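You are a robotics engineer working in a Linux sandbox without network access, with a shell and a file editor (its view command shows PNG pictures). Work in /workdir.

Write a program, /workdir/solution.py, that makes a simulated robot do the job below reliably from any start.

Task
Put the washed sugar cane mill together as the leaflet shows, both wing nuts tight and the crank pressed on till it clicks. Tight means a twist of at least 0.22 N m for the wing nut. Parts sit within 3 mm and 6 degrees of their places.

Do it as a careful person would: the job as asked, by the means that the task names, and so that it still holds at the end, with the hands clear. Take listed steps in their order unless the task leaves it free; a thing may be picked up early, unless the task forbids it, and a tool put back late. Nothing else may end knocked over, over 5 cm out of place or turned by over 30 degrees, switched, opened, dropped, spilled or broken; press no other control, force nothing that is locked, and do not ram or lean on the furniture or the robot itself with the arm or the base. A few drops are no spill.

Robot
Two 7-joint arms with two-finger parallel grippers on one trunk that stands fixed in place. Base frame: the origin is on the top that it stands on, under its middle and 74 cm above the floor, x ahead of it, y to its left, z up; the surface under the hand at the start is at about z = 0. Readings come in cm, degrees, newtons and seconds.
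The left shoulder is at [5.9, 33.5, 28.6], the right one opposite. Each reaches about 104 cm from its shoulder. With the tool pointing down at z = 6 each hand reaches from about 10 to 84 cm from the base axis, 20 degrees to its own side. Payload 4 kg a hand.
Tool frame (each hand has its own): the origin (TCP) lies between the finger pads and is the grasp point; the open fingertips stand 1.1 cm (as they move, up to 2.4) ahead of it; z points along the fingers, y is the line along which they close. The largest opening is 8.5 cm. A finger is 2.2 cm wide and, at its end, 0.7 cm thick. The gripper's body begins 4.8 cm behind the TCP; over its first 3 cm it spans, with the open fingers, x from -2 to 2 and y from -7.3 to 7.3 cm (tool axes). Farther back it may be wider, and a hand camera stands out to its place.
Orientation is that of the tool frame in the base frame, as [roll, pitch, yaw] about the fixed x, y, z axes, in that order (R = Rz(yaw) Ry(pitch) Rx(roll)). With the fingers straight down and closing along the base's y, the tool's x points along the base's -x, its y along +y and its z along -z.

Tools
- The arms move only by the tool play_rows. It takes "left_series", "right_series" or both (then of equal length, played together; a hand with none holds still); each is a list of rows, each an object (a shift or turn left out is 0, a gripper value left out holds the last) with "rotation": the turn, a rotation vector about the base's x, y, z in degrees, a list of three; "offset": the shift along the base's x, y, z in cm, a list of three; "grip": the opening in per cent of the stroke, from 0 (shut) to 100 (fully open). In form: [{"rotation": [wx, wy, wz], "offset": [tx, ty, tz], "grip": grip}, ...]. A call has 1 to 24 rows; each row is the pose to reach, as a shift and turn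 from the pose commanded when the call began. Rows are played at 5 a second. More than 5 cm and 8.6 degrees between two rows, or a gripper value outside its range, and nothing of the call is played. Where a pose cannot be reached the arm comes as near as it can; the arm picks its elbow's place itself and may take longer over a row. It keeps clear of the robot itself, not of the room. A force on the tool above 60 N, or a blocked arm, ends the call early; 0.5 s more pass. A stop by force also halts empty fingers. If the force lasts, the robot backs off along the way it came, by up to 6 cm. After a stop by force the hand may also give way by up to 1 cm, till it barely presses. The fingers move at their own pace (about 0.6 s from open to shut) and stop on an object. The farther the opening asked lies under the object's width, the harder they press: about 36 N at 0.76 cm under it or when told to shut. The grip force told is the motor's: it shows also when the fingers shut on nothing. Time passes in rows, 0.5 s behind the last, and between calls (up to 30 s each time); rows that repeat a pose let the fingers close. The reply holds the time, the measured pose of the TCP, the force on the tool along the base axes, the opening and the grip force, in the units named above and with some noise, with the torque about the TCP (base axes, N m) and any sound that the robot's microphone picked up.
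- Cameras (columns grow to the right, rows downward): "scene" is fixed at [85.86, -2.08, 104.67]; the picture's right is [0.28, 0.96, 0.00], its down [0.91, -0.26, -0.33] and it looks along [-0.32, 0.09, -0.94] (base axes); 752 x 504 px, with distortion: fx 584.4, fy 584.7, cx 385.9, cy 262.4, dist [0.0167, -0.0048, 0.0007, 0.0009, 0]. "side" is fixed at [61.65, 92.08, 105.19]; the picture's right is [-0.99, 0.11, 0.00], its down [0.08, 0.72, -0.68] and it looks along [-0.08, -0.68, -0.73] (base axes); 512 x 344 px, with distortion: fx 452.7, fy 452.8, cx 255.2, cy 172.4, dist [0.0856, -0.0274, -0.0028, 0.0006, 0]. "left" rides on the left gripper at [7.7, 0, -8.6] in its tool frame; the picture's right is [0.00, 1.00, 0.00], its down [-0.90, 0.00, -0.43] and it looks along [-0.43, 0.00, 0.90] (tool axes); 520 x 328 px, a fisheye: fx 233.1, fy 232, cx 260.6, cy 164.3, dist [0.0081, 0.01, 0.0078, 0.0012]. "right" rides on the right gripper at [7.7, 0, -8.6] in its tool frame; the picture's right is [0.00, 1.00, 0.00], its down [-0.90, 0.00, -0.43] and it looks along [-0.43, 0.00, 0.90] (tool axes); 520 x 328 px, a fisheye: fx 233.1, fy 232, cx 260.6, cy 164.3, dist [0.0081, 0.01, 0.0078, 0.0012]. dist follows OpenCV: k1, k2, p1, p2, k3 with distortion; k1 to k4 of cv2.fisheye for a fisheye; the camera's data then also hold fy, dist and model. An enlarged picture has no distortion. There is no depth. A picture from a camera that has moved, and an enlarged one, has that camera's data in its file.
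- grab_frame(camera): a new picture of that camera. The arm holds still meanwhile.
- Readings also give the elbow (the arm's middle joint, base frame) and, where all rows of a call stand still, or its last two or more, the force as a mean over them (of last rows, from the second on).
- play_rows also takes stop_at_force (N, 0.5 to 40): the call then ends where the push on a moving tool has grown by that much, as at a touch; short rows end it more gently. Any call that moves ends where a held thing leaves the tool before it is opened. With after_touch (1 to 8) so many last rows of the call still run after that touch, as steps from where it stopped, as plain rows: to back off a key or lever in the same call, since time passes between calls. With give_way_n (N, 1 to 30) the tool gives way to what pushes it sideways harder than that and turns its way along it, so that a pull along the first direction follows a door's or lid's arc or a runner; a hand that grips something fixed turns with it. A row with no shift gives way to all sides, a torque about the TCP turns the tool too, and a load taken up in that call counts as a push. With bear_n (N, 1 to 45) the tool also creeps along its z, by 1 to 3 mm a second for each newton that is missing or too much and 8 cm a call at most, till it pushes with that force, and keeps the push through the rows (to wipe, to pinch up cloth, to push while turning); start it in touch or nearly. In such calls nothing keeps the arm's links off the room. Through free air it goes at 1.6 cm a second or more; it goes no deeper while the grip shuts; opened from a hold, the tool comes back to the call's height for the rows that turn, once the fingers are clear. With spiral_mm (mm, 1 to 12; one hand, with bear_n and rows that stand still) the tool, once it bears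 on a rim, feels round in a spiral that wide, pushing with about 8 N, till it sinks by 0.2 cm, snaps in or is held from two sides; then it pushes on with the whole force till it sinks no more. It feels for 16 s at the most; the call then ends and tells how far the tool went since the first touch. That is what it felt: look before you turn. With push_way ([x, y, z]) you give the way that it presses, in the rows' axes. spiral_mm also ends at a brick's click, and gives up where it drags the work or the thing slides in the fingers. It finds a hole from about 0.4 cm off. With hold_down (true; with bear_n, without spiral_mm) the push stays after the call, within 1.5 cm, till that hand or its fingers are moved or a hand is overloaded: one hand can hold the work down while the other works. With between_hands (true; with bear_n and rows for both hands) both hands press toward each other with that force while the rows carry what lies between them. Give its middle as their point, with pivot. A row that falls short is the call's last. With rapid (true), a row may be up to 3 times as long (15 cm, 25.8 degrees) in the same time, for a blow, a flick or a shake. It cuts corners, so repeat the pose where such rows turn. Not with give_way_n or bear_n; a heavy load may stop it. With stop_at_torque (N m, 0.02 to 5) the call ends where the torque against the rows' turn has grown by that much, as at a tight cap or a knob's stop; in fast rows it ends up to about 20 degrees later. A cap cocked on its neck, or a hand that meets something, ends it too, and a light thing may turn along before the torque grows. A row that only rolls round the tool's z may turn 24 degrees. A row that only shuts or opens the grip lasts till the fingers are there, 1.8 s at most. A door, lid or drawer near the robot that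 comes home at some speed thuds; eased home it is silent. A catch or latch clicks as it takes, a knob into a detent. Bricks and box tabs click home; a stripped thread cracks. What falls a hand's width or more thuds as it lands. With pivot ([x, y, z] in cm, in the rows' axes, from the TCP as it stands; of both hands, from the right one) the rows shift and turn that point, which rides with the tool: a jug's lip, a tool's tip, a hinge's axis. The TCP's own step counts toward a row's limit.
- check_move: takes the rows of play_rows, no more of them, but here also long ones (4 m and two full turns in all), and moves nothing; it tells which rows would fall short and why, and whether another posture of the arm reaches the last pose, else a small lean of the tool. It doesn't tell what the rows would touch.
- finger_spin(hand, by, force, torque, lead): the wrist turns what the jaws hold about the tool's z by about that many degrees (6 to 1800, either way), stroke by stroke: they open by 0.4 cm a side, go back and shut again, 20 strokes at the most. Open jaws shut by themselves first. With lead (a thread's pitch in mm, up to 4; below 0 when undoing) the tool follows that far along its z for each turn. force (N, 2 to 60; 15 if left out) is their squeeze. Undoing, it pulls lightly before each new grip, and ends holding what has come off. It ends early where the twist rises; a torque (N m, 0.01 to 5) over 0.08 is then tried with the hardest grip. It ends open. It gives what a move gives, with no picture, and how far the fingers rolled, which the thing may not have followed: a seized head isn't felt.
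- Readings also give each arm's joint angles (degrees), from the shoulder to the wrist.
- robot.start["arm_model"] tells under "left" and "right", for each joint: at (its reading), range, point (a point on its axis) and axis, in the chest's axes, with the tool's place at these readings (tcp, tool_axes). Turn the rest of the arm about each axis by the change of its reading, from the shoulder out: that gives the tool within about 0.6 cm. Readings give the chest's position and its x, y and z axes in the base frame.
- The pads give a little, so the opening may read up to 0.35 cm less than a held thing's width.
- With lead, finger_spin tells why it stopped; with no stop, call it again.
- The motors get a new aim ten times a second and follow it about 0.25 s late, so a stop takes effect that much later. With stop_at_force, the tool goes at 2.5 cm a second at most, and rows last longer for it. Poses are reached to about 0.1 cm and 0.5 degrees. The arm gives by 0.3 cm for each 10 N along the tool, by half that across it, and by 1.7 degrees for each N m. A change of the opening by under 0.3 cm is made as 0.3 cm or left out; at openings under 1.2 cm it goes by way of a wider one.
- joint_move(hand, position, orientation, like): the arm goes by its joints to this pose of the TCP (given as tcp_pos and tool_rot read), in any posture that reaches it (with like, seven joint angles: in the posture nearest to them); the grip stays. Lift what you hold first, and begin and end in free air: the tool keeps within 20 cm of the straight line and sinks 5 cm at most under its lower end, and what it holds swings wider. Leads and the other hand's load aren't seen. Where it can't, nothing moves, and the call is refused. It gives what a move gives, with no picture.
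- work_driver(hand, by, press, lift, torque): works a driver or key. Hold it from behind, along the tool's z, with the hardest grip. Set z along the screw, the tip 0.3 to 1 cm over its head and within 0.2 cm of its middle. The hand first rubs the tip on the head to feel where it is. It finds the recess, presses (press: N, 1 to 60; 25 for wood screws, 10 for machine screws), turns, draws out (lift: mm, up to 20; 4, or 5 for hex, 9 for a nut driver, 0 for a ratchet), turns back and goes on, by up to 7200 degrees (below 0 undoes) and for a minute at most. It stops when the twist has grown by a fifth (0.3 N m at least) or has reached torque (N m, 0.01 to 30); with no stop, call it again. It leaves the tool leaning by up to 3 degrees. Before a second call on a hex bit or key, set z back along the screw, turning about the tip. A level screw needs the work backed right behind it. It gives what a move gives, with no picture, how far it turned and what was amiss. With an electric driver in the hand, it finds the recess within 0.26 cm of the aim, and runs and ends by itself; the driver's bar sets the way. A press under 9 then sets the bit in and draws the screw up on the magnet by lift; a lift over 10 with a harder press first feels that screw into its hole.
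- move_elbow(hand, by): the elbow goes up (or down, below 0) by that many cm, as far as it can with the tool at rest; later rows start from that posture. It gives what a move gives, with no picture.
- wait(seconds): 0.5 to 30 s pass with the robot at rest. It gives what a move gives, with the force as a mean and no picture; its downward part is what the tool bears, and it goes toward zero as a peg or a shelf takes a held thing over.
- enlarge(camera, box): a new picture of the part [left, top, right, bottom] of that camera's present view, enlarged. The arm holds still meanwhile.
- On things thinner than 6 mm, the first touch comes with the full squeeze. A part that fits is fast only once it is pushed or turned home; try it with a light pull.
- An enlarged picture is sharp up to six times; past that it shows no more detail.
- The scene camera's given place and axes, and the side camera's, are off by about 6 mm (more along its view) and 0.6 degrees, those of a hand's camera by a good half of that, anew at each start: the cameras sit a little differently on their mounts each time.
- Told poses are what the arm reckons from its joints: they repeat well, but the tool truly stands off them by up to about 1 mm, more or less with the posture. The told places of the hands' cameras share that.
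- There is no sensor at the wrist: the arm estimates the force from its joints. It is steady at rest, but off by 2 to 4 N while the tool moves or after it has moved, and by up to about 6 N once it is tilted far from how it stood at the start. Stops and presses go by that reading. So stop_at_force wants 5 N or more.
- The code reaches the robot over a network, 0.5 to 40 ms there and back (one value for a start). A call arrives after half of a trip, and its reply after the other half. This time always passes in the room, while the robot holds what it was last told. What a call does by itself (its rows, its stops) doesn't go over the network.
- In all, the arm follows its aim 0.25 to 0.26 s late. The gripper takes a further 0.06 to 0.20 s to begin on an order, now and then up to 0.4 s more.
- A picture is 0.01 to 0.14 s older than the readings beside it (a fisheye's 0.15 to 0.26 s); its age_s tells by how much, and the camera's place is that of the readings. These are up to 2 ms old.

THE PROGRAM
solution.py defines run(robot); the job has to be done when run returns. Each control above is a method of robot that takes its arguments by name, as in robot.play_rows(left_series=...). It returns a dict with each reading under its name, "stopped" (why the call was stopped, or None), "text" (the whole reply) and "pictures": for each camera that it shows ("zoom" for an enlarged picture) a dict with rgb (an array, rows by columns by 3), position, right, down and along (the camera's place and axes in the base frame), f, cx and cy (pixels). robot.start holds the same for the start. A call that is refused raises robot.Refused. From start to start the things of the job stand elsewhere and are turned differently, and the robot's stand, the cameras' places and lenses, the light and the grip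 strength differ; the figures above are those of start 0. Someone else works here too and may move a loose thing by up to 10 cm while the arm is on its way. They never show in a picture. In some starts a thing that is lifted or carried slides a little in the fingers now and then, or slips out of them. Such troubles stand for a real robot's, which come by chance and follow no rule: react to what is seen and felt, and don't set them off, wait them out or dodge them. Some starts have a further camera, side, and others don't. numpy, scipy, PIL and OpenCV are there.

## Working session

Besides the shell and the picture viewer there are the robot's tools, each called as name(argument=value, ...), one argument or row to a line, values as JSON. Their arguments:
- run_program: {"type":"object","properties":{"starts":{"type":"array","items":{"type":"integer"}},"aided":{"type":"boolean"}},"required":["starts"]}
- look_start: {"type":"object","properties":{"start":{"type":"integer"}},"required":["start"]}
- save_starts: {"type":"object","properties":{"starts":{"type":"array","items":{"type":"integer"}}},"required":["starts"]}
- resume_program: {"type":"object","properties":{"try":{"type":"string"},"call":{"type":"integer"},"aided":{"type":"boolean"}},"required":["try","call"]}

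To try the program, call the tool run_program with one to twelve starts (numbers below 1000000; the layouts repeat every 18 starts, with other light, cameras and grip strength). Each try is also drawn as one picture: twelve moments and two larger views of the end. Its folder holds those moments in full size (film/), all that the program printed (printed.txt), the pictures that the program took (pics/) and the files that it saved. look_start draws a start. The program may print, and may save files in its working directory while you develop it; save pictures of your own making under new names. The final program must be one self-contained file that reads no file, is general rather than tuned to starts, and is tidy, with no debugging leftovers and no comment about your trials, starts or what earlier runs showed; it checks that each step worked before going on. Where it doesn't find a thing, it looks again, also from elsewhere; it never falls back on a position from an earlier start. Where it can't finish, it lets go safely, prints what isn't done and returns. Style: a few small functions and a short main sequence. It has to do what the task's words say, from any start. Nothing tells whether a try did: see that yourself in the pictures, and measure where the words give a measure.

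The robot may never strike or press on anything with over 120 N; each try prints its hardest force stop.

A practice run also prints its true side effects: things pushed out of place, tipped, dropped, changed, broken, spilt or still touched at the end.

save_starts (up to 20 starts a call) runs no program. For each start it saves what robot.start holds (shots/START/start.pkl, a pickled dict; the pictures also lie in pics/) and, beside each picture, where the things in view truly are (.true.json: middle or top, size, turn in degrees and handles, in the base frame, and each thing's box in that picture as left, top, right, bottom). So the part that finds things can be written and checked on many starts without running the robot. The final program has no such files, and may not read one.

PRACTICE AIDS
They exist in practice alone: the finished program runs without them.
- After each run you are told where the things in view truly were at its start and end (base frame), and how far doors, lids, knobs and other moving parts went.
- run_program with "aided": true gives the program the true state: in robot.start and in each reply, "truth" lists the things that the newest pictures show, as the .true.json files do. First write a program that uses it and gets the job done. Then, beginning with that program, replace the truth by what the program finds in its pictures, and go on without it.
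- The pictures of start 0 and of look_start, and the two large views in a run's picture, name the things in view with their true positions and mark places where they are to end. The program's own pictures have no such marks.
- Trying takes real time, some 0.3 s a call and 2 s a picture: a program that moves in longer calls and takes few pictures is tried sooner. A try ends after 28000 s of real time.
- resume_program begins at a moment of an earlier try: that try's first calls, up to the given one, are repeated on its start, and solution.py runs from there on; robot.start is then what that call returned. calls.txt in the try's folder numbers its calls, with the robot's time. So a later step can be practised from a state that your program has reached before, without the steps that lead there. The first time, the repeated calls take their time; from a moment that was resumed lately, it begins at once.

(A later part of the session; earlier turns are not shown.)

```bash
cd /workdir && cat src/c_vision.py
```

```text
# ---------------------------------------------------------------- fitting shapes to pictures


class Picture:
    """An undistorted picture. Its pose is the told one with the camera's true mount."""

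    def __init__(self, data, mount, screens=()):
        self.data, self.mount, self.screens = data, mount, list(screens)
        self.told = axes(data['position'], data['down'], data['along'])
        self.f, self.middle = data['f'], np.array([data['cx'], data['cy']])
        self.size = np.array(data['rgb'].shape[1::-1])

    @property
    def pose(self):
        return self.told @ self.mount

    def channels(self):
        return (cv2.GaussianBlur(channel.astype(np.float32), (0, 0), 0.8) for channel in cv2.split(self.data['rgb']))

    def layers(self):
        """Brightness and two hues, in which edges show alike."""
        red, green, blue = self.channels()
        total = red + green + blue
        return cv2.merge([np.sqrt(total / 3 + 4) * 0.1, *((hue - green) * 1.5 / (total + 40) for hue in (blue, red))])

    def colours(self):
        """A mask for each class of colour."""
        red, green, blue = (channel + 12 for channel in self.channels())
        masks = {'blue': (blue > 1.2 * green) & (blue > 1.55 * red), 'warm': (red > 1.4 * blue) & (red > green),
                 'green': (green > 1.03 * np.maximum(red, blue)) & (green ** 2 > 1.3 * red * blue)}
        grey = ~(masks['blue'] | masks['warm'] | masks['green'])
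        table = np.median(green[masks['green']]) if masks['green'].mean() > 0.02 else 130
        light = np.clip((green / table - 0.65) / 0.25, 0, 1).astype(np.float16)
        return {**masks, 'light': grey * light, 'dark': grey * (1 - light)}

    def grain(self, point):
        """How many cm a pixel spans at this point."""
        return np.linalg.norm(self.pose[:3, 3] - point) / self.f

    def shrunk(self, scale):
        if scale >= 1:
            return self
        rgb = cv2.resize(self.data['rgb'], None, fx=scale, fy=scale, interpolation=cv2.INTER_AREA)
        cx, cy = (self.middle + 0.5) * scale - 0.5
        return Picture({**self.data, 'rgb': rgb, 'f': self.f * scale, 'cx': cx, 'cy': cy}, self.mount, self.screens)

    def cropped(self, points, margin):
        """The part of the picture that reaches by margin pixels beyond these points."""
        pixels = self.project(points)
        left, top = np.clip(pixels.min(0) - margin, 0, self.size - 100).astype(int)
        right, bottom = np.clip(pixels.max(0) + margin, (left + 100, top + 100), self.size).astype(int)
        rgb, (cx, cy) = self.data['rgb'][top:bottom, left:right], self.middle - (left, top)
        return Picture({**self.data, 'rgb': rgb, 'cx': cx, 'cy': cy}, self.mount, self.screens)

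    def project(self, points, pose=None):
        local = apply(inv(self.pose if pose is None else pose), points)
        return local[..., :2] / np.maximum(local[..., 2:], 0.1) * self.f + self.middle

    def on_level(self, pixels, height):
        """Where the rays of these pixels meet the level plane at that height."""
        rays = np.insert((np.asarray(pixels, float) - self.middle) / self.f, 2, 1.0, axis=-1) @ self.pose[:3, :3].T
        return self.pose[:3, 3] + rays * (height - self.pose[2, 3]) / np.minimum(rays[..., 2:], -1e-3)

    def holds(self, pixels, border=3):
        return ((pixels >= border) & (pixels < self.size - 1 - border)).all(-1)

    def covered(self, placed, margin=0):
        """A mask of the pixels that these (shape, pose) cover, wider by margin pixels."""
        mask = np.zeros(self.size[::-1], np.uint8)
        for shape, pose in placed:
            for solid in shape.solids:
                ahead = apply(inv(self.pose) @ pose, solid)[:, 2] > 0.5
                if ahead.sum() > 2:
                    outline = self.project(apply(pose, solid[ahead])).clip(-1e4, 1e4).round().astype(np.int32)
                    cv2.fillConvexPoly(mask, cv2.convexHull(outline), 1)
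        return cv2.dilate(mask, np.ones((2 * int(margin) + 1,) * 2)) > 0

    def outline(self, shape, pose, most):
        """The edge points of a placed shape that face the camera: points, pixels, normals, weights."""
        eye = self.pose[:3, 3]
        points, directions, weights = shape.seen_edges(apply(inv(pose), eye), most)
        world = apply(pose, points)
        pixels = self.project(world)
        along = self.project(apply(pose, points + 0.01 * directions)) - pixels
        length = np.linalg.norm(along, axis=1) + 1e-9
        weights = weights * np.minimum(1, length * np.linalg.norm(world - eye, axis=1) / (0.01 * self.f))
        return points, pixels, along[:, ::-1] * [1, -1] / length[:, None], weights

    def edges(self, shape, pose, screens=()):
        """The part of the outline that lies in the picture and behind no screen."""
        outline = self.outline(shape, pose, 1500)
        keep = self.holds(outline[1])
        for other, place in (*self.screens, *screens):
            back = inv(place)
            keep[keep] = other.entry(apply(back, self.pose[:3, 3]), apply(back @ pose, outline[0][keep]), 0.06) > 1
        return [column[keep] for column in outline]

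    def match(self, pixels, normals, reach):
        """How far along its normal each edge point finds an edge, and how clear that edge is."""
        line = pixels[:, None] + np.arange(-reach - 2, reach + 3)[:, None] * normals[:, None]
        aside = normals[:, None, ::-1] * [1, -1]
        profile = sum(cv2.remap(self.layers, (line + k * aside).astype(np.float32), None, cv2.INTER_LINEAR,
                                borderMode=cv2.BORDER_REPLICATE) for k in (-1.5, 0, 1.5)) / 3
        slope = np.linalg.norm(profile[:, 2:] - profile[:, :-2], axis=2)
        before, here, after = slope[:, :-2], slope[:, 1:-1], slope[:, 2:]
        steps = np.arange(-reach, reach + 1)
        merit = np.where((here >= before) & (here > after), here, 0) * np.exp(-0.7 * (steps / reach) ** 2)
        row, best = np.arange(len(pixels)), merit.argmax(1)
        a, b, c = before[row, best], here[row, best], after[row, best]
        offset = steps[best] + np.clip(0.5 * (a - c) / np.minimum(a - 2 * b + c, -1e-9), -0.5, 0.5)
        return offset, np.clip((b - 0.02) / 0.06, 0, 1) * (merit[row, best] > 0)


def fit(scene, spread, reaches, start=0.0):
    """Finds the numbers that lay shapes on the edges in pictures.

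    scene(numbers) lists (picture, camera pose, shape, shape pose, screens); spread holds the expected
    size of each number. Returns the numbers and, for each entry, the share of edges that it confirms.
    """
    spread = np.asarray(spread, float)
    scaled = start / spread
    for reach in reaches:
        found = []
        for picture, camera, shape, pose, screens in scene(scaled * spread):
            back = picture.pose @ inv(camera)
            points, pixels, normals, weights = picture.edges(shape, back @ pose, screens)
            offset, clear = picture.match(pixels, normals, reach) if len(points) else (weights, weights)
            found.append((points, normals, (pixels * normals).sum(1) + offset, weights, clear))
        weights, clear = (np.concatenate([entry[k] for entry in found]) for k in (3, 4))

        def misses(trial):
            return np.concatenate([(picture.project(apply(pose, points), camera) * normals).sum(1) - goal
                                   for (picture, camera, _, pose, _), (points, normals, goal, _, _)
                                   in zip(scene(trial * spread), found)])

        left = misses(scaled)
        slopes = np.array([misses(scaled + step) - left for step in np.eye(len(spread)) * 0.01]).T * 100
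        for width in np.maximum(0.7, reach * np.array([1.0, 0.6, 0.4, 0.3, 0.3])):
            trust = weights * clear / (1 + (left / width) ** 2) ** 2 / (width + 1) ** 2
            step = -np.linalg.solve(slopes.T @ (slopes * trust[:, None]) + np.eye(len(spread)),
                                    slopes.T @ (trust * left) + scaled)
            scaled, left = scaled + step, left + slopes @ step
    ends = np.cumsum([len(entry[0]) for entry in found])[:-1]
    confirmed = np.split(weights * clear / (1 + (left / 1.5) ** 4), ends)
    return scaled * spread, [part.sum() / (whole.sum() + 8) for part, whole in zip(confirmed, np.split(weights, ends))]


def moved(shape, pose, six, pivot=None):
    """The pose shifted along the axes of the pivot and turned about them; by default it is the shape's middle."""
    pivot = shift(*apply(pose, shape.centre)) if pivot is None else pivot
    return pivot @ nudge(six) @ inv(pivot) @ pose


def refine(pictures, shape, pose, spread, screens, doubt, pivot=None):
    """The pose, within about doubt cm of the given one, at which the shape best fits the pictures.

    Also returns the share of its edges that the worst of the pictures confirms.
    """
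    middle, results = apply(pose, shape.centre), []
    pictures = [picture.cropped(apply(pose, shape.corners), (2 + 4 * doubt) / picture.grain(middle)) for picture in pictures]
    finest = min(picture.grain(middle) for picture in pictures)
    levels = [[picture.shrunk(picture.grain(middle) / grain) for picture in pictures]
              for grain in (*[doubt / k for k in (4, 10, 25) if doubt / k > 1.4 * finest], finest)]
    for first in range(min(2, len(levels))):
        six = np.zeros(6)
        for level in levels[first:]:
            six, shares = fit(lambda n: [(p, p.pose, shape, moved(shape, pose, n, pivot), screens) for p in level],
                              spread, (5, 4, 3, 2), six)
        results.append((moved(shape, pose, six, pivot), min(shares)))
    return max(results, key=lambda result: result[1])


def at_rest(pictures, kind, pose, screens, doubt):
    """Like refine, for a thing that rests on the table or on a board."""
    roll, way = kind.wobble, X
    if kind.can_roll(pose):
        roll, way = 12, pose[:3, :3] @ kind.rolls
    spread = [doubt, doubt, 0.02 + 0.05 * kind.wobble, roll, kind.wobble, 5]
    return refine(pictures, kind.shape, pose, spread, screens, doubt, axes(kind.middle(pose), np.cross(Z, way), Z))


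def leaning(pictures, kind, pose, screens, doubt):
    """Like refine, for a thing that may lean on something."""
    return refine(pictures, kind.shape, pose, [doubt, doubt, 0.6, 12, 12, 8], screens, doubt + 0.3)


# ---------------------------------------------------------------- searching pictures for shapes

class Clues:
    """Small maps of where a picture shows the colours of a kind, and edges in eight directions."""

    def __init__(self, picture, kind, area, cell, hidden):
        scale = min(1.0, picture.grain(area) * 20 / kind.shape.radius)
        self.picture, self.kind = picture.shrunk(scale), kind
        self.half = int(cell / self.picture.grain(area)) + 1
        free, colour = (cv2.resize(mask.astype(np.float32), None, fx=scale, fy=scale, interpolation=cv2.INTER_AREA)
                        for mask in (~hidden, sum(picture.colours[name] for name in kind.colours) * ~hidden))
        dx, dy = (cv2.Sobel(self.picture.layers, cv2.CV_32F, *order, scale=0.25) for order in ((1, 0), (0, 1)))
        side = 2 * self.half + 1
        maps = np.zeros((10, *np.add(free.shape, 2 * side)), np.float32)
        maps[9] = 1
        inner = maps[:, side:-side, side:-side]
        inner[8], inner[9] = colour, 1 - free
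        for k, angle in enumerate(np.arange(8, dtype=np.float32) * np.pi / 8):
            across, along = (np.linalg.norm(dx * np.cos(a) + dy * np.sin(a), axis=2) for a in (angle, angle + np.pi / 2))
            inner[k] = cv2.GaussianBlur(np.clip((across - 1.2 * along - 0.015) / 0.06, 0, 1) * free, (0, 0), 0.8)
        self.windows = np.lib.stride_tricks.sliding_window_view(maps, (side, side), (1, 2))

    def mean(self, layer, pixels):
        """The mean of a map over the pixels, for every shift of them within the cell."""
        column, row = np.clip(pixels.round().astype(int) + self.half + 1, 0, np.array(self.windows.shape[2:0:-1]) - 1).T
        return self.windows[layer, row, column].sum(0) / max(len(row), 1)

    def likeness(self, pose, top):
        """How like the thing the picture is, for every shift from this pose within the cell."""
        picture, shape = self.picture, self.kind.shape
        pixels, normals = picture.outline(shape, pose, 70)[1:3]
        direction = np.round(np.arctan2(normals[:, 1], normals[:, 0]) * 8 / np.pi).astype(int) % 8
        around = np.vstack([pixels + 2.5 * normals, pixels - 2.5 * normals])
        eye, far = (apply(inv(pose), p) for p in (picture.pose[:3, 3], picture.on_level(around, -20.0)))
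        around = around[shape.entry(eye, far, picture.grain(pose[:3, 3])) > 1]
        inside = picture.project(apply(pose, top))
        seen = 1 - 0.6 * self.mean(9, inside)
        filled = self.mean(8, inside) - 1.3 * self.mean(8, around)
        return filled * (0.5 * seen + self.mean(direction, pixels)) / seen ** 2

    def best_shift(self, pose, top):
        likeness, middle = self.likeness(pose, top), self.kind.middle(pose)
        peak = np.unravel_index(likeness.argmax(), likeness.shape)
        there = self.picture.on_level(self.picture.project(middle) + peak[::-1] - self.half, middle[2])
        return likeness[peak], shift(*(there - middle)) @ pose

    def search(self, spots, rests, count):
        """The likeliest rough poses of the thing near the spots, in any of these rests and turned any way."""
        kind, best = self.kind, []
        spots = [spot for spot in spots if self.mean(8, self.picture.project([spot])).sum() > 0.1 * min(self.half, 15) ** 2]
        hits = [self.best_shift(shift(*spot) @ turn(Z * yaw) @ rest, top)
                for rest in rests for top in [kind.shape.top(rest)] for spot in spots for yaw in range(0, 360, 8)]
        for likeness, pose in sorted(hits, key=lambda hit: -hit[0])[:200]:
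            new = all(np.any(np.array(kind.gap(pose, other)) > (0.2 * kind.shape.radius, 15)) for other in best)
            if new and likeness > 0.15 and len(best) < count:
                best.append(pose)
        return best


def mosaic(tiles):
    """One picture's data from enlarged parts of the same view."""
    f = tiles[0]['f']
    corners = np.array([(np.array(corner) - (tile['cx'], tile['cy'])) * f / tile['f']
                        for tile in tiles for corner in ((0, 0), tile['rgb'].shape[1::-1])])
    low = corners.min(0)
    width, height = (corners.max(0) - low).astype(int)
    rgb = np.zeros((height, width, 3), np.uint8)
    for tile in tiles:
        k = f / tile['f']
        cv2.warpAffine(tile['rgb'], np.c_[k * np.eye(2), -k * np.array([tile['cx'], tile['cy']]) - low], (width, height),
                       rgb, cv2.INTER_LINEAR, cv2.BORDER_TRANSPARENT)
    return {**tiles[0], 'rgb': rgb, 'cx': -low[0], 'cy': -low[1]}


def table_outline(picture):
    """The outline of the green table top, as far as the picture shows it."""
    green = cv2.morphologyEx(picture.colours['green'].astype(np.uint8), cv2.MORPH_OPEN, np.ones((7, 7)))
    patches = cv2.findContours(green, cv2.RETR_EXTERNAL, cv2.CHAIN_APPROX_SIMPLE)[0]
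    large = [patch for patch in patches if cv2.contourArea(patch) > 0.15 * max(map(cv2.contourArea, patches))]
    return picture.on_level(cv2.convexHull(np.vstack(large))[:, 0], 0.0)[:, :2].astype(np.float32)
```

```bash
cd /workdir && cat src/d_arm.py
```

```text
# ---------------------------------------------------------------- one arm and its camera

LOWEST = np.array([-150, -35, 22, -150, 14, -163])
HIGHEST = np.array([150, 100, 140, 150, 112, 163])
EMPTY = 0.12


class Trouble(Exception):
    """Something didn't go as it should."""


class Arm:
    """An arm with its elbow up. A posture is its six angles other than the upper arm's twist."""

    def __init__(self, robot, side, readings):
        self.robot, self.side, self.readings = robot, side, readings
        self.outward = 1 if side == 'left' else -1
        model = robot.start['arm_model'][side]
        joints = np.array([*model['point'], model['tcp']]) + robot.start['chest position']
        links = np.diff(joints[1::2], axis=0)
        self.shoulder = np.r_[joints[0, :2], joints[1, 2]]
        self.lengths = np.linalg.norm(links, axis=1)
        twists = np.sign((np.array(model['axis'])[::2] * [Z, *links]).sum(1))
        self.signs = np.array([twists[0], 1, 1, twists[2], 1, twists[3]])
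        self.lens = {**robot.start['pictures'][side]}
        self.camera = inv(self.pose) @ axes(self.lens['position'], self.lens['down'], self.lens['along'])
        self.mount = np.eye(4)
        self.held = self.grip = self.in_hand = self.bias = self.taken_from = None
        self.heard = ''

    def reading(self, name):
        return np.array(self.readings[f'{self.side}_{name}'], float)

    @property
    def pose(self):
        pose = shift(*self.reading('tcp_pos'))
        pose[:3, :3] = Rotation.from_euler('xyz', self.reading('tool_rot'), degrees=True).as_matrix()
        return pose

    @property
    def width(self):
        return float(self.reading('gripper_width'))

    def posture(self, pose):
        """The posture that puts the tool at this pose."""
        upper, fore, hand = self.lengths
        reach = pose[:3, 3] - hand * pose[:3, 2] - self.shoulder
        bend = np.arccos(np.clip((reach @ reach - upper ** 2 - fore ** 2) / (2 * upper * fore), -1, 1))
        lift = np.arctan2(np.hypot(*reach[:2]), reach[2]) - np.arctan2(fore * np.sin(bend), upper + fore * np.cos(bend))
        swing = np.arctan2(reach[1], reach[0])
        wrist = Rotation.from_euler('ZY', [swing, lift + bend]).as_matrix().T @ pose[:3, :3]
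        return np.degrees([swing, lift, bend, np.arctan2(wrist[1, 2], wrist[0, 2]),
                           np.arccos(np.clip(wrist[2, 2], -1, 1)), np.arctan2(-wrist[2, 1], wrist[2, 0])])

    def links(self, posture):
        """The poses of the upper arm, the forearm and the tool."""
        swing, lift, bend, twist, tilt, roll = posture
        upper = shift(*self.shoulder) @ turn(Z * swing) @ turn(Y * lift)
        fore = upper @ shift(z=self.lengths[0]) @ turn(Y * bend)
        wrist = fore @ shift(z=self.lengths[1]) @ turn(Z * twist) @ turn(Y * tilt) @ turn(Z * (roll + 180))
        return upper, fore, wrist @ shift(z=self.lengths[2])

    def body(self, pose, width):
        """The two limbs, the hand and what it holds, as a list of (shape, pose)."""
        upper, fore, _ = self.links(self.posture(pose))
        held = [(self.held.shape, pose @ self.in_hand)] if self.held else []
        return [(UPPER_ARM, upper), (FOREARM, fore), *gripper(pose, width), *held]

    def sweep(self, start, goal, step, angle):
        """The tool's poses, at most step and angle apart, while the joints go evenly from start to goal."""
        first, last, count = self.posture(start), self.posture(goal), 1
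        while True:
            poses = [self.links(posture)[2] for posture in np.linspace(first, last, count + 1)]
            excess = (np.array([gap(a, b) for a, b in zip(poses, poses[1:])]) / (step, angle)).max()
            if excess <= 1:
                return poses[1:]
            count = int(count * excess) + 1

    def slack(self, pose):
        """By how many degrees the joints stay inside their ranges at this pose."""
        posture = self.posture(pose)
        return min((posture - LOWEST).min(), (HIGHEST - posture).min())

    def hold(self, thing, grip, in_hand):
        """Notes that the fingers have shut on the thing, which has this pose in the tool's axes."""
        self.held, self.grip, self.in_hand, self.bias = thing, grip, in_hand, np.eye(4)
        self.taken_from = thing.pose = self.pose @ in_hand

    def call(self, control, **arguments):
        """Uses a control of the robot, and notices if the held thing is gone."""
        reply = getattr(self.robot, control)(**arguments)
        self.readings.update(reply)
        self.heard += str(reply.get('heard') or '')
        if self.held and self.width < self.grip.shut + EMPTY:
            lost, self.held = self.held, None
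            if lost.seat is None:
                lost.pose = grounded(lost.shape, self.pose @ self.in_hand)
            raise Trouble(f'the {lost.kind.name} has left the fingers')
        return reply

    def play(self, poses, width=None, **options):
        """Takes the tool through the poses, one a row. Returns why it was stopped, or None."""
        grip = {} if width is None else {'grip': float(np.clip(width / 0.085, 0, 100))}
        while len(poses):
            start, rows = self.pose, []
            for pose in poses[:24]:
                rotation = rotvec_of(pose @ inv(start))
                if rows and np.linalg.norm(rotation) > 165:
                    break
                rows.append({'offset': (pose - start)[:3, 3].tolist(), 'rotation': rotation.tolist(), **grip})
            stopped = self.call('play_rows', **{f'{self.side}_series': rows}, **options)['stopped']
            if stopped:
                return stopped
            poses = poses[len(rows):]
        return None

    def slide(self, goal, step=3.0, **options):
        """Takes the tool straight to the goal."""
        return self.play(between(self.pose, goal, step, 6.0), **options)

    def set_width(self, width):
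        self.play([self.pose], width)

    def raise_elbow(self):
        """Puts the elbow back up if it has wandered aside."""
        if np.linalg.norm(self.reading('elbow') - self.links(self.posture(self.pose))[1][:3, 3]) > 7:
            self.call('move_elbow', hand=self.side, by=40)

    def follow(self, poses, rapid=False):
        """Takes the tool through free air, in stretches: the elbow wanders as the wrist turns."""
        wrist = np.array([self.posture(pose)[[3, 5]] for pose in (self.pose, *poses)])
        strain = np.cumsum(np.maximum(np.abs(np.diff(wrist, axis=0)).max(1), 3)) // 66
        for stretch in np.split(np.array(poses), np.flatnonzero(np.diff(strain)) + 1):
            self.raise_elbow()
            if self.play(stretch, rapid=rapid) or gap(self.pose, stretch[-1])[0] > 1.5:
                raise Trouble(f'the {self.side} arm was stopped on its way')

    def look(self, points=None):
        """An enlarged picture, from the hand's camera, of the place that the points span, or of all it sees."""
        self.call('wait', seconds=0.5)
        lens, size = self.lens, np.array(self.lens['rgb'].shape[1::-1])
        matrix = np.array([[lens['f'], 0, lens['cx']], [0, lens['fy'], lens['cy']], [0, 0, 1]])
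        local = CUBE * 9 if points is None else apply(inv(self.pose @ self.camera), points)
        slopes = np.clip(local[:, :2] / np.maximum(local[:, 2:], 0.5), (-1.2, -0.8), (1.2, 0.8))
        pixels = cv2.fisheye.distortPoints(slopes[None], matrix, np.array(lens['dist']))[0].clip(0, size)
        half = np.clip(np.ptp(pixels, axis=0).max() / 2 + 5, size[0] / 12, size[1] / 2 - 2)
        middle = np.clip((pixels.min(0) + pixels.max(0)) / 2, half, size - half)
        zoom = self.robot.enlarge(camera=self.side, box=[*map(float, middle - half), *map(float, middle + half)])
        told = dict(zip(('right', 'down', 'along', 'position'), (self.pose @ self.camera)[:3].T))
        return Picture({**zoom['pictures']['zoom'], **told}, self.mount, gripper(self.pose, self.width)[:1])

    def swing_to(self, goal):
        """Goes to the goal by the joints, with the elbow straight up."""
        like = np.insert(self.posture(goal) * self.signs, 2, 0.0)
        angles = Rotation.from_matrix(goal[:3, :3]).as_euler('xyz', degrees=True)
        self.call('joint_move', hand=self.side, position=goal[:3, 3].tolist(), orientation=angles.tolist(),
                  like=like.tolist())
```

```bash
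cd /workdir && cat src/e_bench.py
```

```text
# ---------------------------------------------------------------- what stands where, and getting about

DOWN = axes((0, 0, 0), -Y, -Z)
CUBE = box(SIDES, SIDES, SIDES)
NOWHERE = shift(z=-1000)
# The leans of a hand at which its camera looks down, the best first.
FROM_ABOVE, ASLANT = (25, 10, -5, 40, -20, 55), (-10, -25, 55, 5)


class Thing:
    """A thing on the table, or, once it has a seat, a part that sits in the frame."""

    def __init__(self, kind, pose):
        self.kind, self.shape, self.pose, self.seat = kind, kind.shape, pose, None

    @property
    def middle(self):
        return self.kind.middle(self.pose)

    @property
    def corners(self):
        return apply(self.pose, self.shape.corners)


class Bench:
    """The robot's arms and what it knows of the table. Misses are the tool's poses at which a grip has failed."""

    def __init__(self, robot):
        self.robot, self.things, self.frame, self.table = robot, [], None, None
        readings = dict(robot.start)
        self.left, self.right = self.arms = [Arm(robot, side, readings) for side in ('left', 'right')]
        self.scene_mount, self.misses, self.frame_moved = np.eye(4), [], False
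        self.fixtures = [(MAST, np.eye(4))] + [(COLUMN, shift(*arm.shoulder[:2])) for arm in self.arms]

    def all_of(self, *kinds):
        return [thing for thing in self.things if thing.kind in kinds]

    def placed(self, *but):
        """The things that no hand holds, as a list of (shape, pose)."""
        but = (*but, *(arm.held for arm in self.arms))
        return [(thing.shape, thing.pose) for thing in self.things if thing not in but]

    def set_frame(self, pose):
        self.frame.pose = pose
        for thing in self.things:
            thing.pose = thing.pose if thing.seat is None else pose @ thing.seat

    def other(self, arm):
        return self.right if arm is self.left else self.left

    def nearest_first(self, point):
        return sorted(self.arms, key=lambda arm: np.linalg.norm(point - arm.shoulder))

    def from_edge(self, point):
        """How far inside the table's outline a point lies."""
        return cv2.pointPolygonTest(self.table, (float(point[0]), float(point[1])), True)

    def level(self, point):
        """The height of the table or board under a point."""
        return max([0.0] + [BOARD_TOP for board in self.all_of(*BOARDS)
                            if board.shape.distance(apply(inv(board.pose), [[*point[:2], BOARD_TOP / 2]]))[0] < 0])

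    def over_mill(self, point):
        return (np.abs(apply(inv(self.frame.pose), point)[:2]) < FRAME.shape.high[:2]).all()

    def room(self, arm, pose, width, enough, *but):
        """How far the arm at this pose keeps from everything, but no more than enough."""
        body, other = arm.body(pose, width), self.other(arm)
        spare = clearance(body, other.body(other.pose, other.width), enough + 3) - 3
        return min(spare, clearance(body[1:], self.fixtures, enough),
                   clearance(body, self.placed(*but), enough), *(lowest(*piece) for piece in body))


def around(points, margin):
    return (points[:, None] + margin * CUBE).reshape(-1, 3)


def raised(pose, height):
    return shift(z=max(0.0, height - pose[2, 3])) @ pose


def waypoints(arm, start, goal):
    """Poses that a way from start to goal may pass: some over both ends and some strewn over the table."""
    poses = [shift(z=rise) @ end for end in (start, goal) for rise in (4, 10, 18, 28)]
    poses += [end @ shift(z=-15) for end in (start, goal)]
    poses += [arm.links(arm.posture(shift(z=4) @ end) - np.eye(6)[1] * back + np.eye(6)[4] * back * keep)[2]
              for end in (start, goal) for back in (10, 22, 35) for keep in (0, 1)]
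    poses += [arm.links(posture)[2] for posture in np.random.default_rng(0).uniform(LOWEST, HIGHEST, (1500, 6))]
    return [pose for pose in poses if arm.slack(pose) > 1 and pose[2, 2] < 0.05 and 12 < pose[0, 3] and pose[2, 3] < 55
            and abs(pose[1, 3]) < 68]


def route(bench, arm, goal, berth):
    """The corners of a short way to the goal that, but for its ends, gives everything this berth; None if there is none."""
    start = arm.pose
    poses = [start, goal, *waypoints(arm, start, goal)]
    postures = np.array([arm.posture(pose) for pose in poses]) * [1, 1, 0.7, 0.5, 0.5, 0.2]
    lengths = np.linalg.norm(postures[:, None] - postures, axis=2) + 3
    rooms = [min(bench.room(arm, end, arm.width, 1.5) - 0.4, 0.8) for end in (start, goal)]

    @functools.lru_cache(None)
    def free(a, b):
        for pose in arm.sweep(poses[a], poses[b], 2, 8):
            margin = min(berth, *(room + 0.12 * gap(pose, end)[0] for room, end in zip(rooms, (start, goal))))
            if bench.room(arm, pose, arm.width, max(margin, 0) + 0.1) < margin:
                return False
        return True

    for _ in range(400):
        previous, path = dijkstra(lengths, indices=1, return_predecessors=True)[1], [0]
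        while path[-1] > 1 or len(path) == 1:
            path.append(previous[path[-1]])
        if path[-1] < 0:
            return None
        blocked = next((pair for pair in zip(path, path[1:]) if not free(*pair)), None)
        if blocked is None:
            return [poses[k] for k in path]
        lengths[blocked] = lengths[blocked[::-1]] = np.inf
    return None


def travel(bench, arm, goal):
    """Takes the hand through free air to the goal."""
    corners = arm.slack(goal) > 0 and (route(bench, arm, goal, 2.5) or route(bench, arm, goal, 1.2))
    if not corners:
        raise Trouble(f'the {arm.side} arm has no free way')
    step, angle = (3.5, 7.0) if arm.held else (6.0, 12.0)
    arm.follow([pose for a, b in zip(corners, corners[1:]) for pose in (*arm.sweep(a, b, step, angle), b)], not arm.held)
    arm.follow([goal], not arm.held)


def go(bench, arm, goal):
    """Like travel, after the other arm has made way."""
    park(bench, bench.other(arm))
    travel(bench, arm, goal)


def parking(arm):
    return shift(22, arm.outward * 62, 38) @ turn(Z * arm.outward * 60) @ DOWN


def park(bench, arm):
    if gap(arm.pose, parking(arm))[0] > 2:
        travel(bench, arm, parking(arm))


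# ---------------------------------------------------------------- finding the things

def scene_picture(bench):
    """A sharp picture of the whole table."""
    height, width = bench.robot.start['pictures']['scene']['rgb'].shape[:2]
    boxes = [[max(0, i * width / 3 - 4), max(0, j * height / 3 - 3),
              min(width, (i + 1) * width / 3 + 4), min(height, (j + 1) * height / 3 + 3)]
             for i in range(3) for j in range(3)]
    tiles = [bench.robot.enlarge(camera='scene', box=part)['pictures']['zoom'] for part in boxes]
    return Picture(mosaic(tiles), bench.scene_mount, bench.fixtures)


def sightings(bench, pictures, kind, spots, cell, *but):
    """(merit, share of edges confirmed, pose) of what looks like this kind near the spots, the best first.

    The first picture is searched. With a second one from elsewhere, the thing may also lean.
    """
    picture, found = pictures[0], []
    others = [(thing.shape, thing.pose) for thing in bench.things
              if thing not in but and (thing.kind not in BOARDS or kind in BOARDS)]
    leaflet = [(thing.shape, thing.pose) for thing in bench.all_of(LEAFLET)]
    hidden = picture.covered(others + picture.screens, 4) | picture.covered(leaflet, 2.5 / picture.grain(spots[0]))
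    ground = picture.on_level(np.mgrid[:picture.size[0]:8, :picture.size[1]:8].T, 0.0)
    beyond = np.array([[bench.from_edge(point) < 2 for point in row] for row in ground], np.uint8)
    hidden |= cv2.resize(beyond, picture.size, interpolation=cv2.INTER_NEAREST) > 0
    clues = Clues(picture, kind, np.mean(spots, 0), cell, hidden)
    tries = [(at_rest, pose, 0.0) for pose in clues.search(spots, kind.rests, 6)]
    if len(pictures) > 1:
        tries += [(leaning, pose, 0.2) for pose in [pose for _, pose, _ in tries[:3]] + clues.search(spots, kind.slants, 12)]
    for settle, pose, handicap in tries:
        middle, eye = kind.middle(pose), picture.pose[:3, 3]
        rise = bench.level(middle) * (kind in PARTS)
        pose = shift(*(eye - middle) * rise / (eye - middle)[2]) @ pose
        pose, share = settle(pictures, kind, pose, others, 0.2 + kind.shape.radius / 8)
        likeness = clues.likeness(pose, kind.shape.top(pose))[clues.half, clues.half]
        found.append((2 * share + likeness - handicap, share, pose))
    return sorted(found, key=lambda sighting: -sighting[0])


def table_spots(bench, step, around=(45, 0), reach=75):
    """Points on the table, step apart, within reach of a place."""
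    offsets = np.arange(-(reach // step), reach // step + 1) * step
    spots = [np.array([around[0] + x, around[1] + y, 0.0]) for x in offsets for y in offsets]
    return [spot for spot in spots if bench.from_edge(spot) > -step / 2]


def add_best(bench, picture, kind):
    """Notes the thing of this kind that the picture shows best. Returns the merit of that sighting."""
    merit, _, pose = (*sightings(bench, [picture], kind, table_spots(bench, 16), 10), (0, 0, NOWHERE))[0]
    bench.things.append(Thing(kind, pose))
    return merit


def add_leaflet(bench, pictures):
    """Notes the leaflet: a light card that faces the frame, with the green table before and beside it."""
    card = apply(CARD, [(x, y, 0) for x in np.linspace(-20, 20, 11) for y in (1, 4, 9, 15, 22, 28)])
    around = np.vstack([[(x, -11, 0) for x in np.linspace(-20, 20, 11)],
                        apply(CARD, [(22.5 * side, y, 0) for side in SIDES for y in (1, 3, 5, 8, 11, 14)])])
    points, weights = np.vstack([card, around]), np.r_[np.ones(len(card)), np.full(len(around), -2.0)]
    spots, best = np.array(table_spots(bench, 1.5, bench.frame.middle / 4, 40)), (-np.inf, None)
    votes = [np.pad((p.colours['light'] - p.colours['green']) * ~p.covered(p.screens), 1) for p in pictures]
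    for rotation in (turn(Z * yaw) for yaw in range(0, 360, 3)):
        facing = spots[unit(spots - bench.frame.middle) @ rotation[:3, 1] > 0.3]
        scores = np.zeros(len(facing))
        for picture, vote in zip(pictures, votes):
            pixels = np.clip(picture.project(facing[:, None] + apply(rotation, points)) + 1, 0, picture.size + 1).astype(int)
            scores += vote[pixels[..., 1], pixels[..., 0]] @ weights
        if len(facing) and scores.max() > best[0]:
            best = scores.max(), shift(*facing[scores.argmax()]) @ rotation
    bench.things.append(Thing(LEAFLET, refine(pictures[-1:], LEAFLET.shape, best[1], [1, 1, 0.01, 0.01, 0.01, 3], [], 2.5)[0]))


def viewpoints(bench, arm, target, distance, leans, roll):
    """Free poses of the hand from which its camera looks at the target; those with an early lean and the
    wrist near that roll come first."""
    poses = []
    for (rank, lean), yaw in itertools.product(enumerate(leans), range(0, 360, 15)):
        tool = turn(Z * yaw) @ DOWN @ turn(Y * lean)
        pose = shift(*target - apply(tool @ arm.camera, [0, -0.15 * distance, distance])) @ tool
        if arm.slack(pose) > 6:
            poses.append((35 * rank + abs(arm.posture(pose)[5] - roll), pose))
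    return (pose for _, pose in sorted(poses, key=lambda pair: pair[0])
            if clearance(arm.body(pose, 8.5), bench.placed(), 3) >= 3
            and clearance(gripper(pose, 8.5), bench.fixtures, 3) >= 3)


def view(bench, target, distance, leans=FROM_ABOVE):
    """Brings a hand's camera over the target. Returns that arm."""
    for arm in bench.nearest_first(target):
        roll = np.clip(arm.posture(arm.pose)[5], -60, 60)
        for pose in viewpoints(bench, arm, target, distance, leans, roll):
            arm.set_width(8.5)
            go(bench, arm, pose)
            return arm
    raise Trouble('no hand can look there')


def calibrate(bench, arm):
    """Looks at the frame from several sides to learn how the hand's camera truly sits, and where the frame is."""
    frame, pictures = bench.frame, []
    for roll, leans in ((-110, (25, 5)), (-50, (-25, -10, 5)), (50, (-25, -10, 5)), (110, (25, 5))):
        go(bench, arm, next(viewpoints(bench, arm, frame.middle, 27, leans, roll)))
        pictures.append(arm.look(frame.corners))

    def settle(rough):
        numbers = 0.0
        for scale in (0.05, 0.1, 0.2, 0.4, 1.0):
            small = [picture.shrunk(scale) for picture in pictures]
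            numbers, shares = fit(lambda n: [(p, p.told @ nudge(n[6:]), frame.shape, moved(frame.shape, rough, n[:6]), [])
                                             for p in small],
                                  [2, 2, 0.01, 0.01, 0.01, 2, 0.4, 0.4, 0.6, 0.4, 0.4, 0.4], (5, 4, 3, 2), numbers)
        return min(shares), moved(frame.shape, rough, numbers[:6]), nudge(numbers[6:])

    share, pose, mount = max((settle(shift(*1.5 * way) @ flat(frame.pose)) for way in (0 * X, X, -X, Y, -Y)),
                             key=lambda result: result[0])
    if share < 0.45:
        raise Trouble('the frame is not where it seemed to be')
    arm.mount = mount
    bench.set_frame(pose)


def find_frame(bench):
    """Looks for the frame anew, around the place where it was."""
    frame, seated = bench.frame, [thing for thing in bench.things if thing.seat is not None]
    picture = view(bench, frame.middle, 36).look()
    seen = sightings(bench, [picture], FRAME, table_spots(bench, 7, frame.middle, 14), 4.5, frame, *seated)
    if not seen or seen[0][0] < 1:
        raise Trouble('the frame is not to be seen')
    bench.set_frame(seen[0][2])
    bench.frame_moved = False


def survey(bench):
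    """Gets the cameras to agree and notes everything on the table. Returns the parts that it isn't sure of."""
    for arm in bench.arms:
        arm.slide(raised(arm.pose, 40), 4.5)
        arm.swing_to(parking(arm))
    picture = scene_picture(bench)
    bench.table, bench.things = table_outline(picture), []
    if add_best(bench, picture, FRAME) < 1:
        raise Trouble('the frame is not to be seen')
    bench.frame = bench.things[0]
    go(bench, bench.right, shift(*bench.frame.pose[:2, 3] - (5, 8), 36) @ DOWN @ turn(Y * -6))
    add_leaflet(bench, [picture, bench.right.look()])
    told = bench.frame.middle
    for arm in (bench.right, bench.left):
        calibrate(bench, arm)
    picture.mount = bench.scene_mount = inv(picture.told) @ shift(*(bench.frame.middle - told) * [1, 1, 0]) @ picture.pose
    bench.table = table_outline(picture)
    for kind in BOARDS:
        add_best(bench, picture, kind)
        board = bench.things[-1]
        close = view(bench, board.middle, 32).look()
        board.pose = kind.nearest(at_rest([close], kind, board.pose, bench.placed(board), 1.2)[0], bench.frame.pose)
    return [bench.things[-1] for kind in PARTS if add_best(bench, picture, kind) < 1.9]
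```

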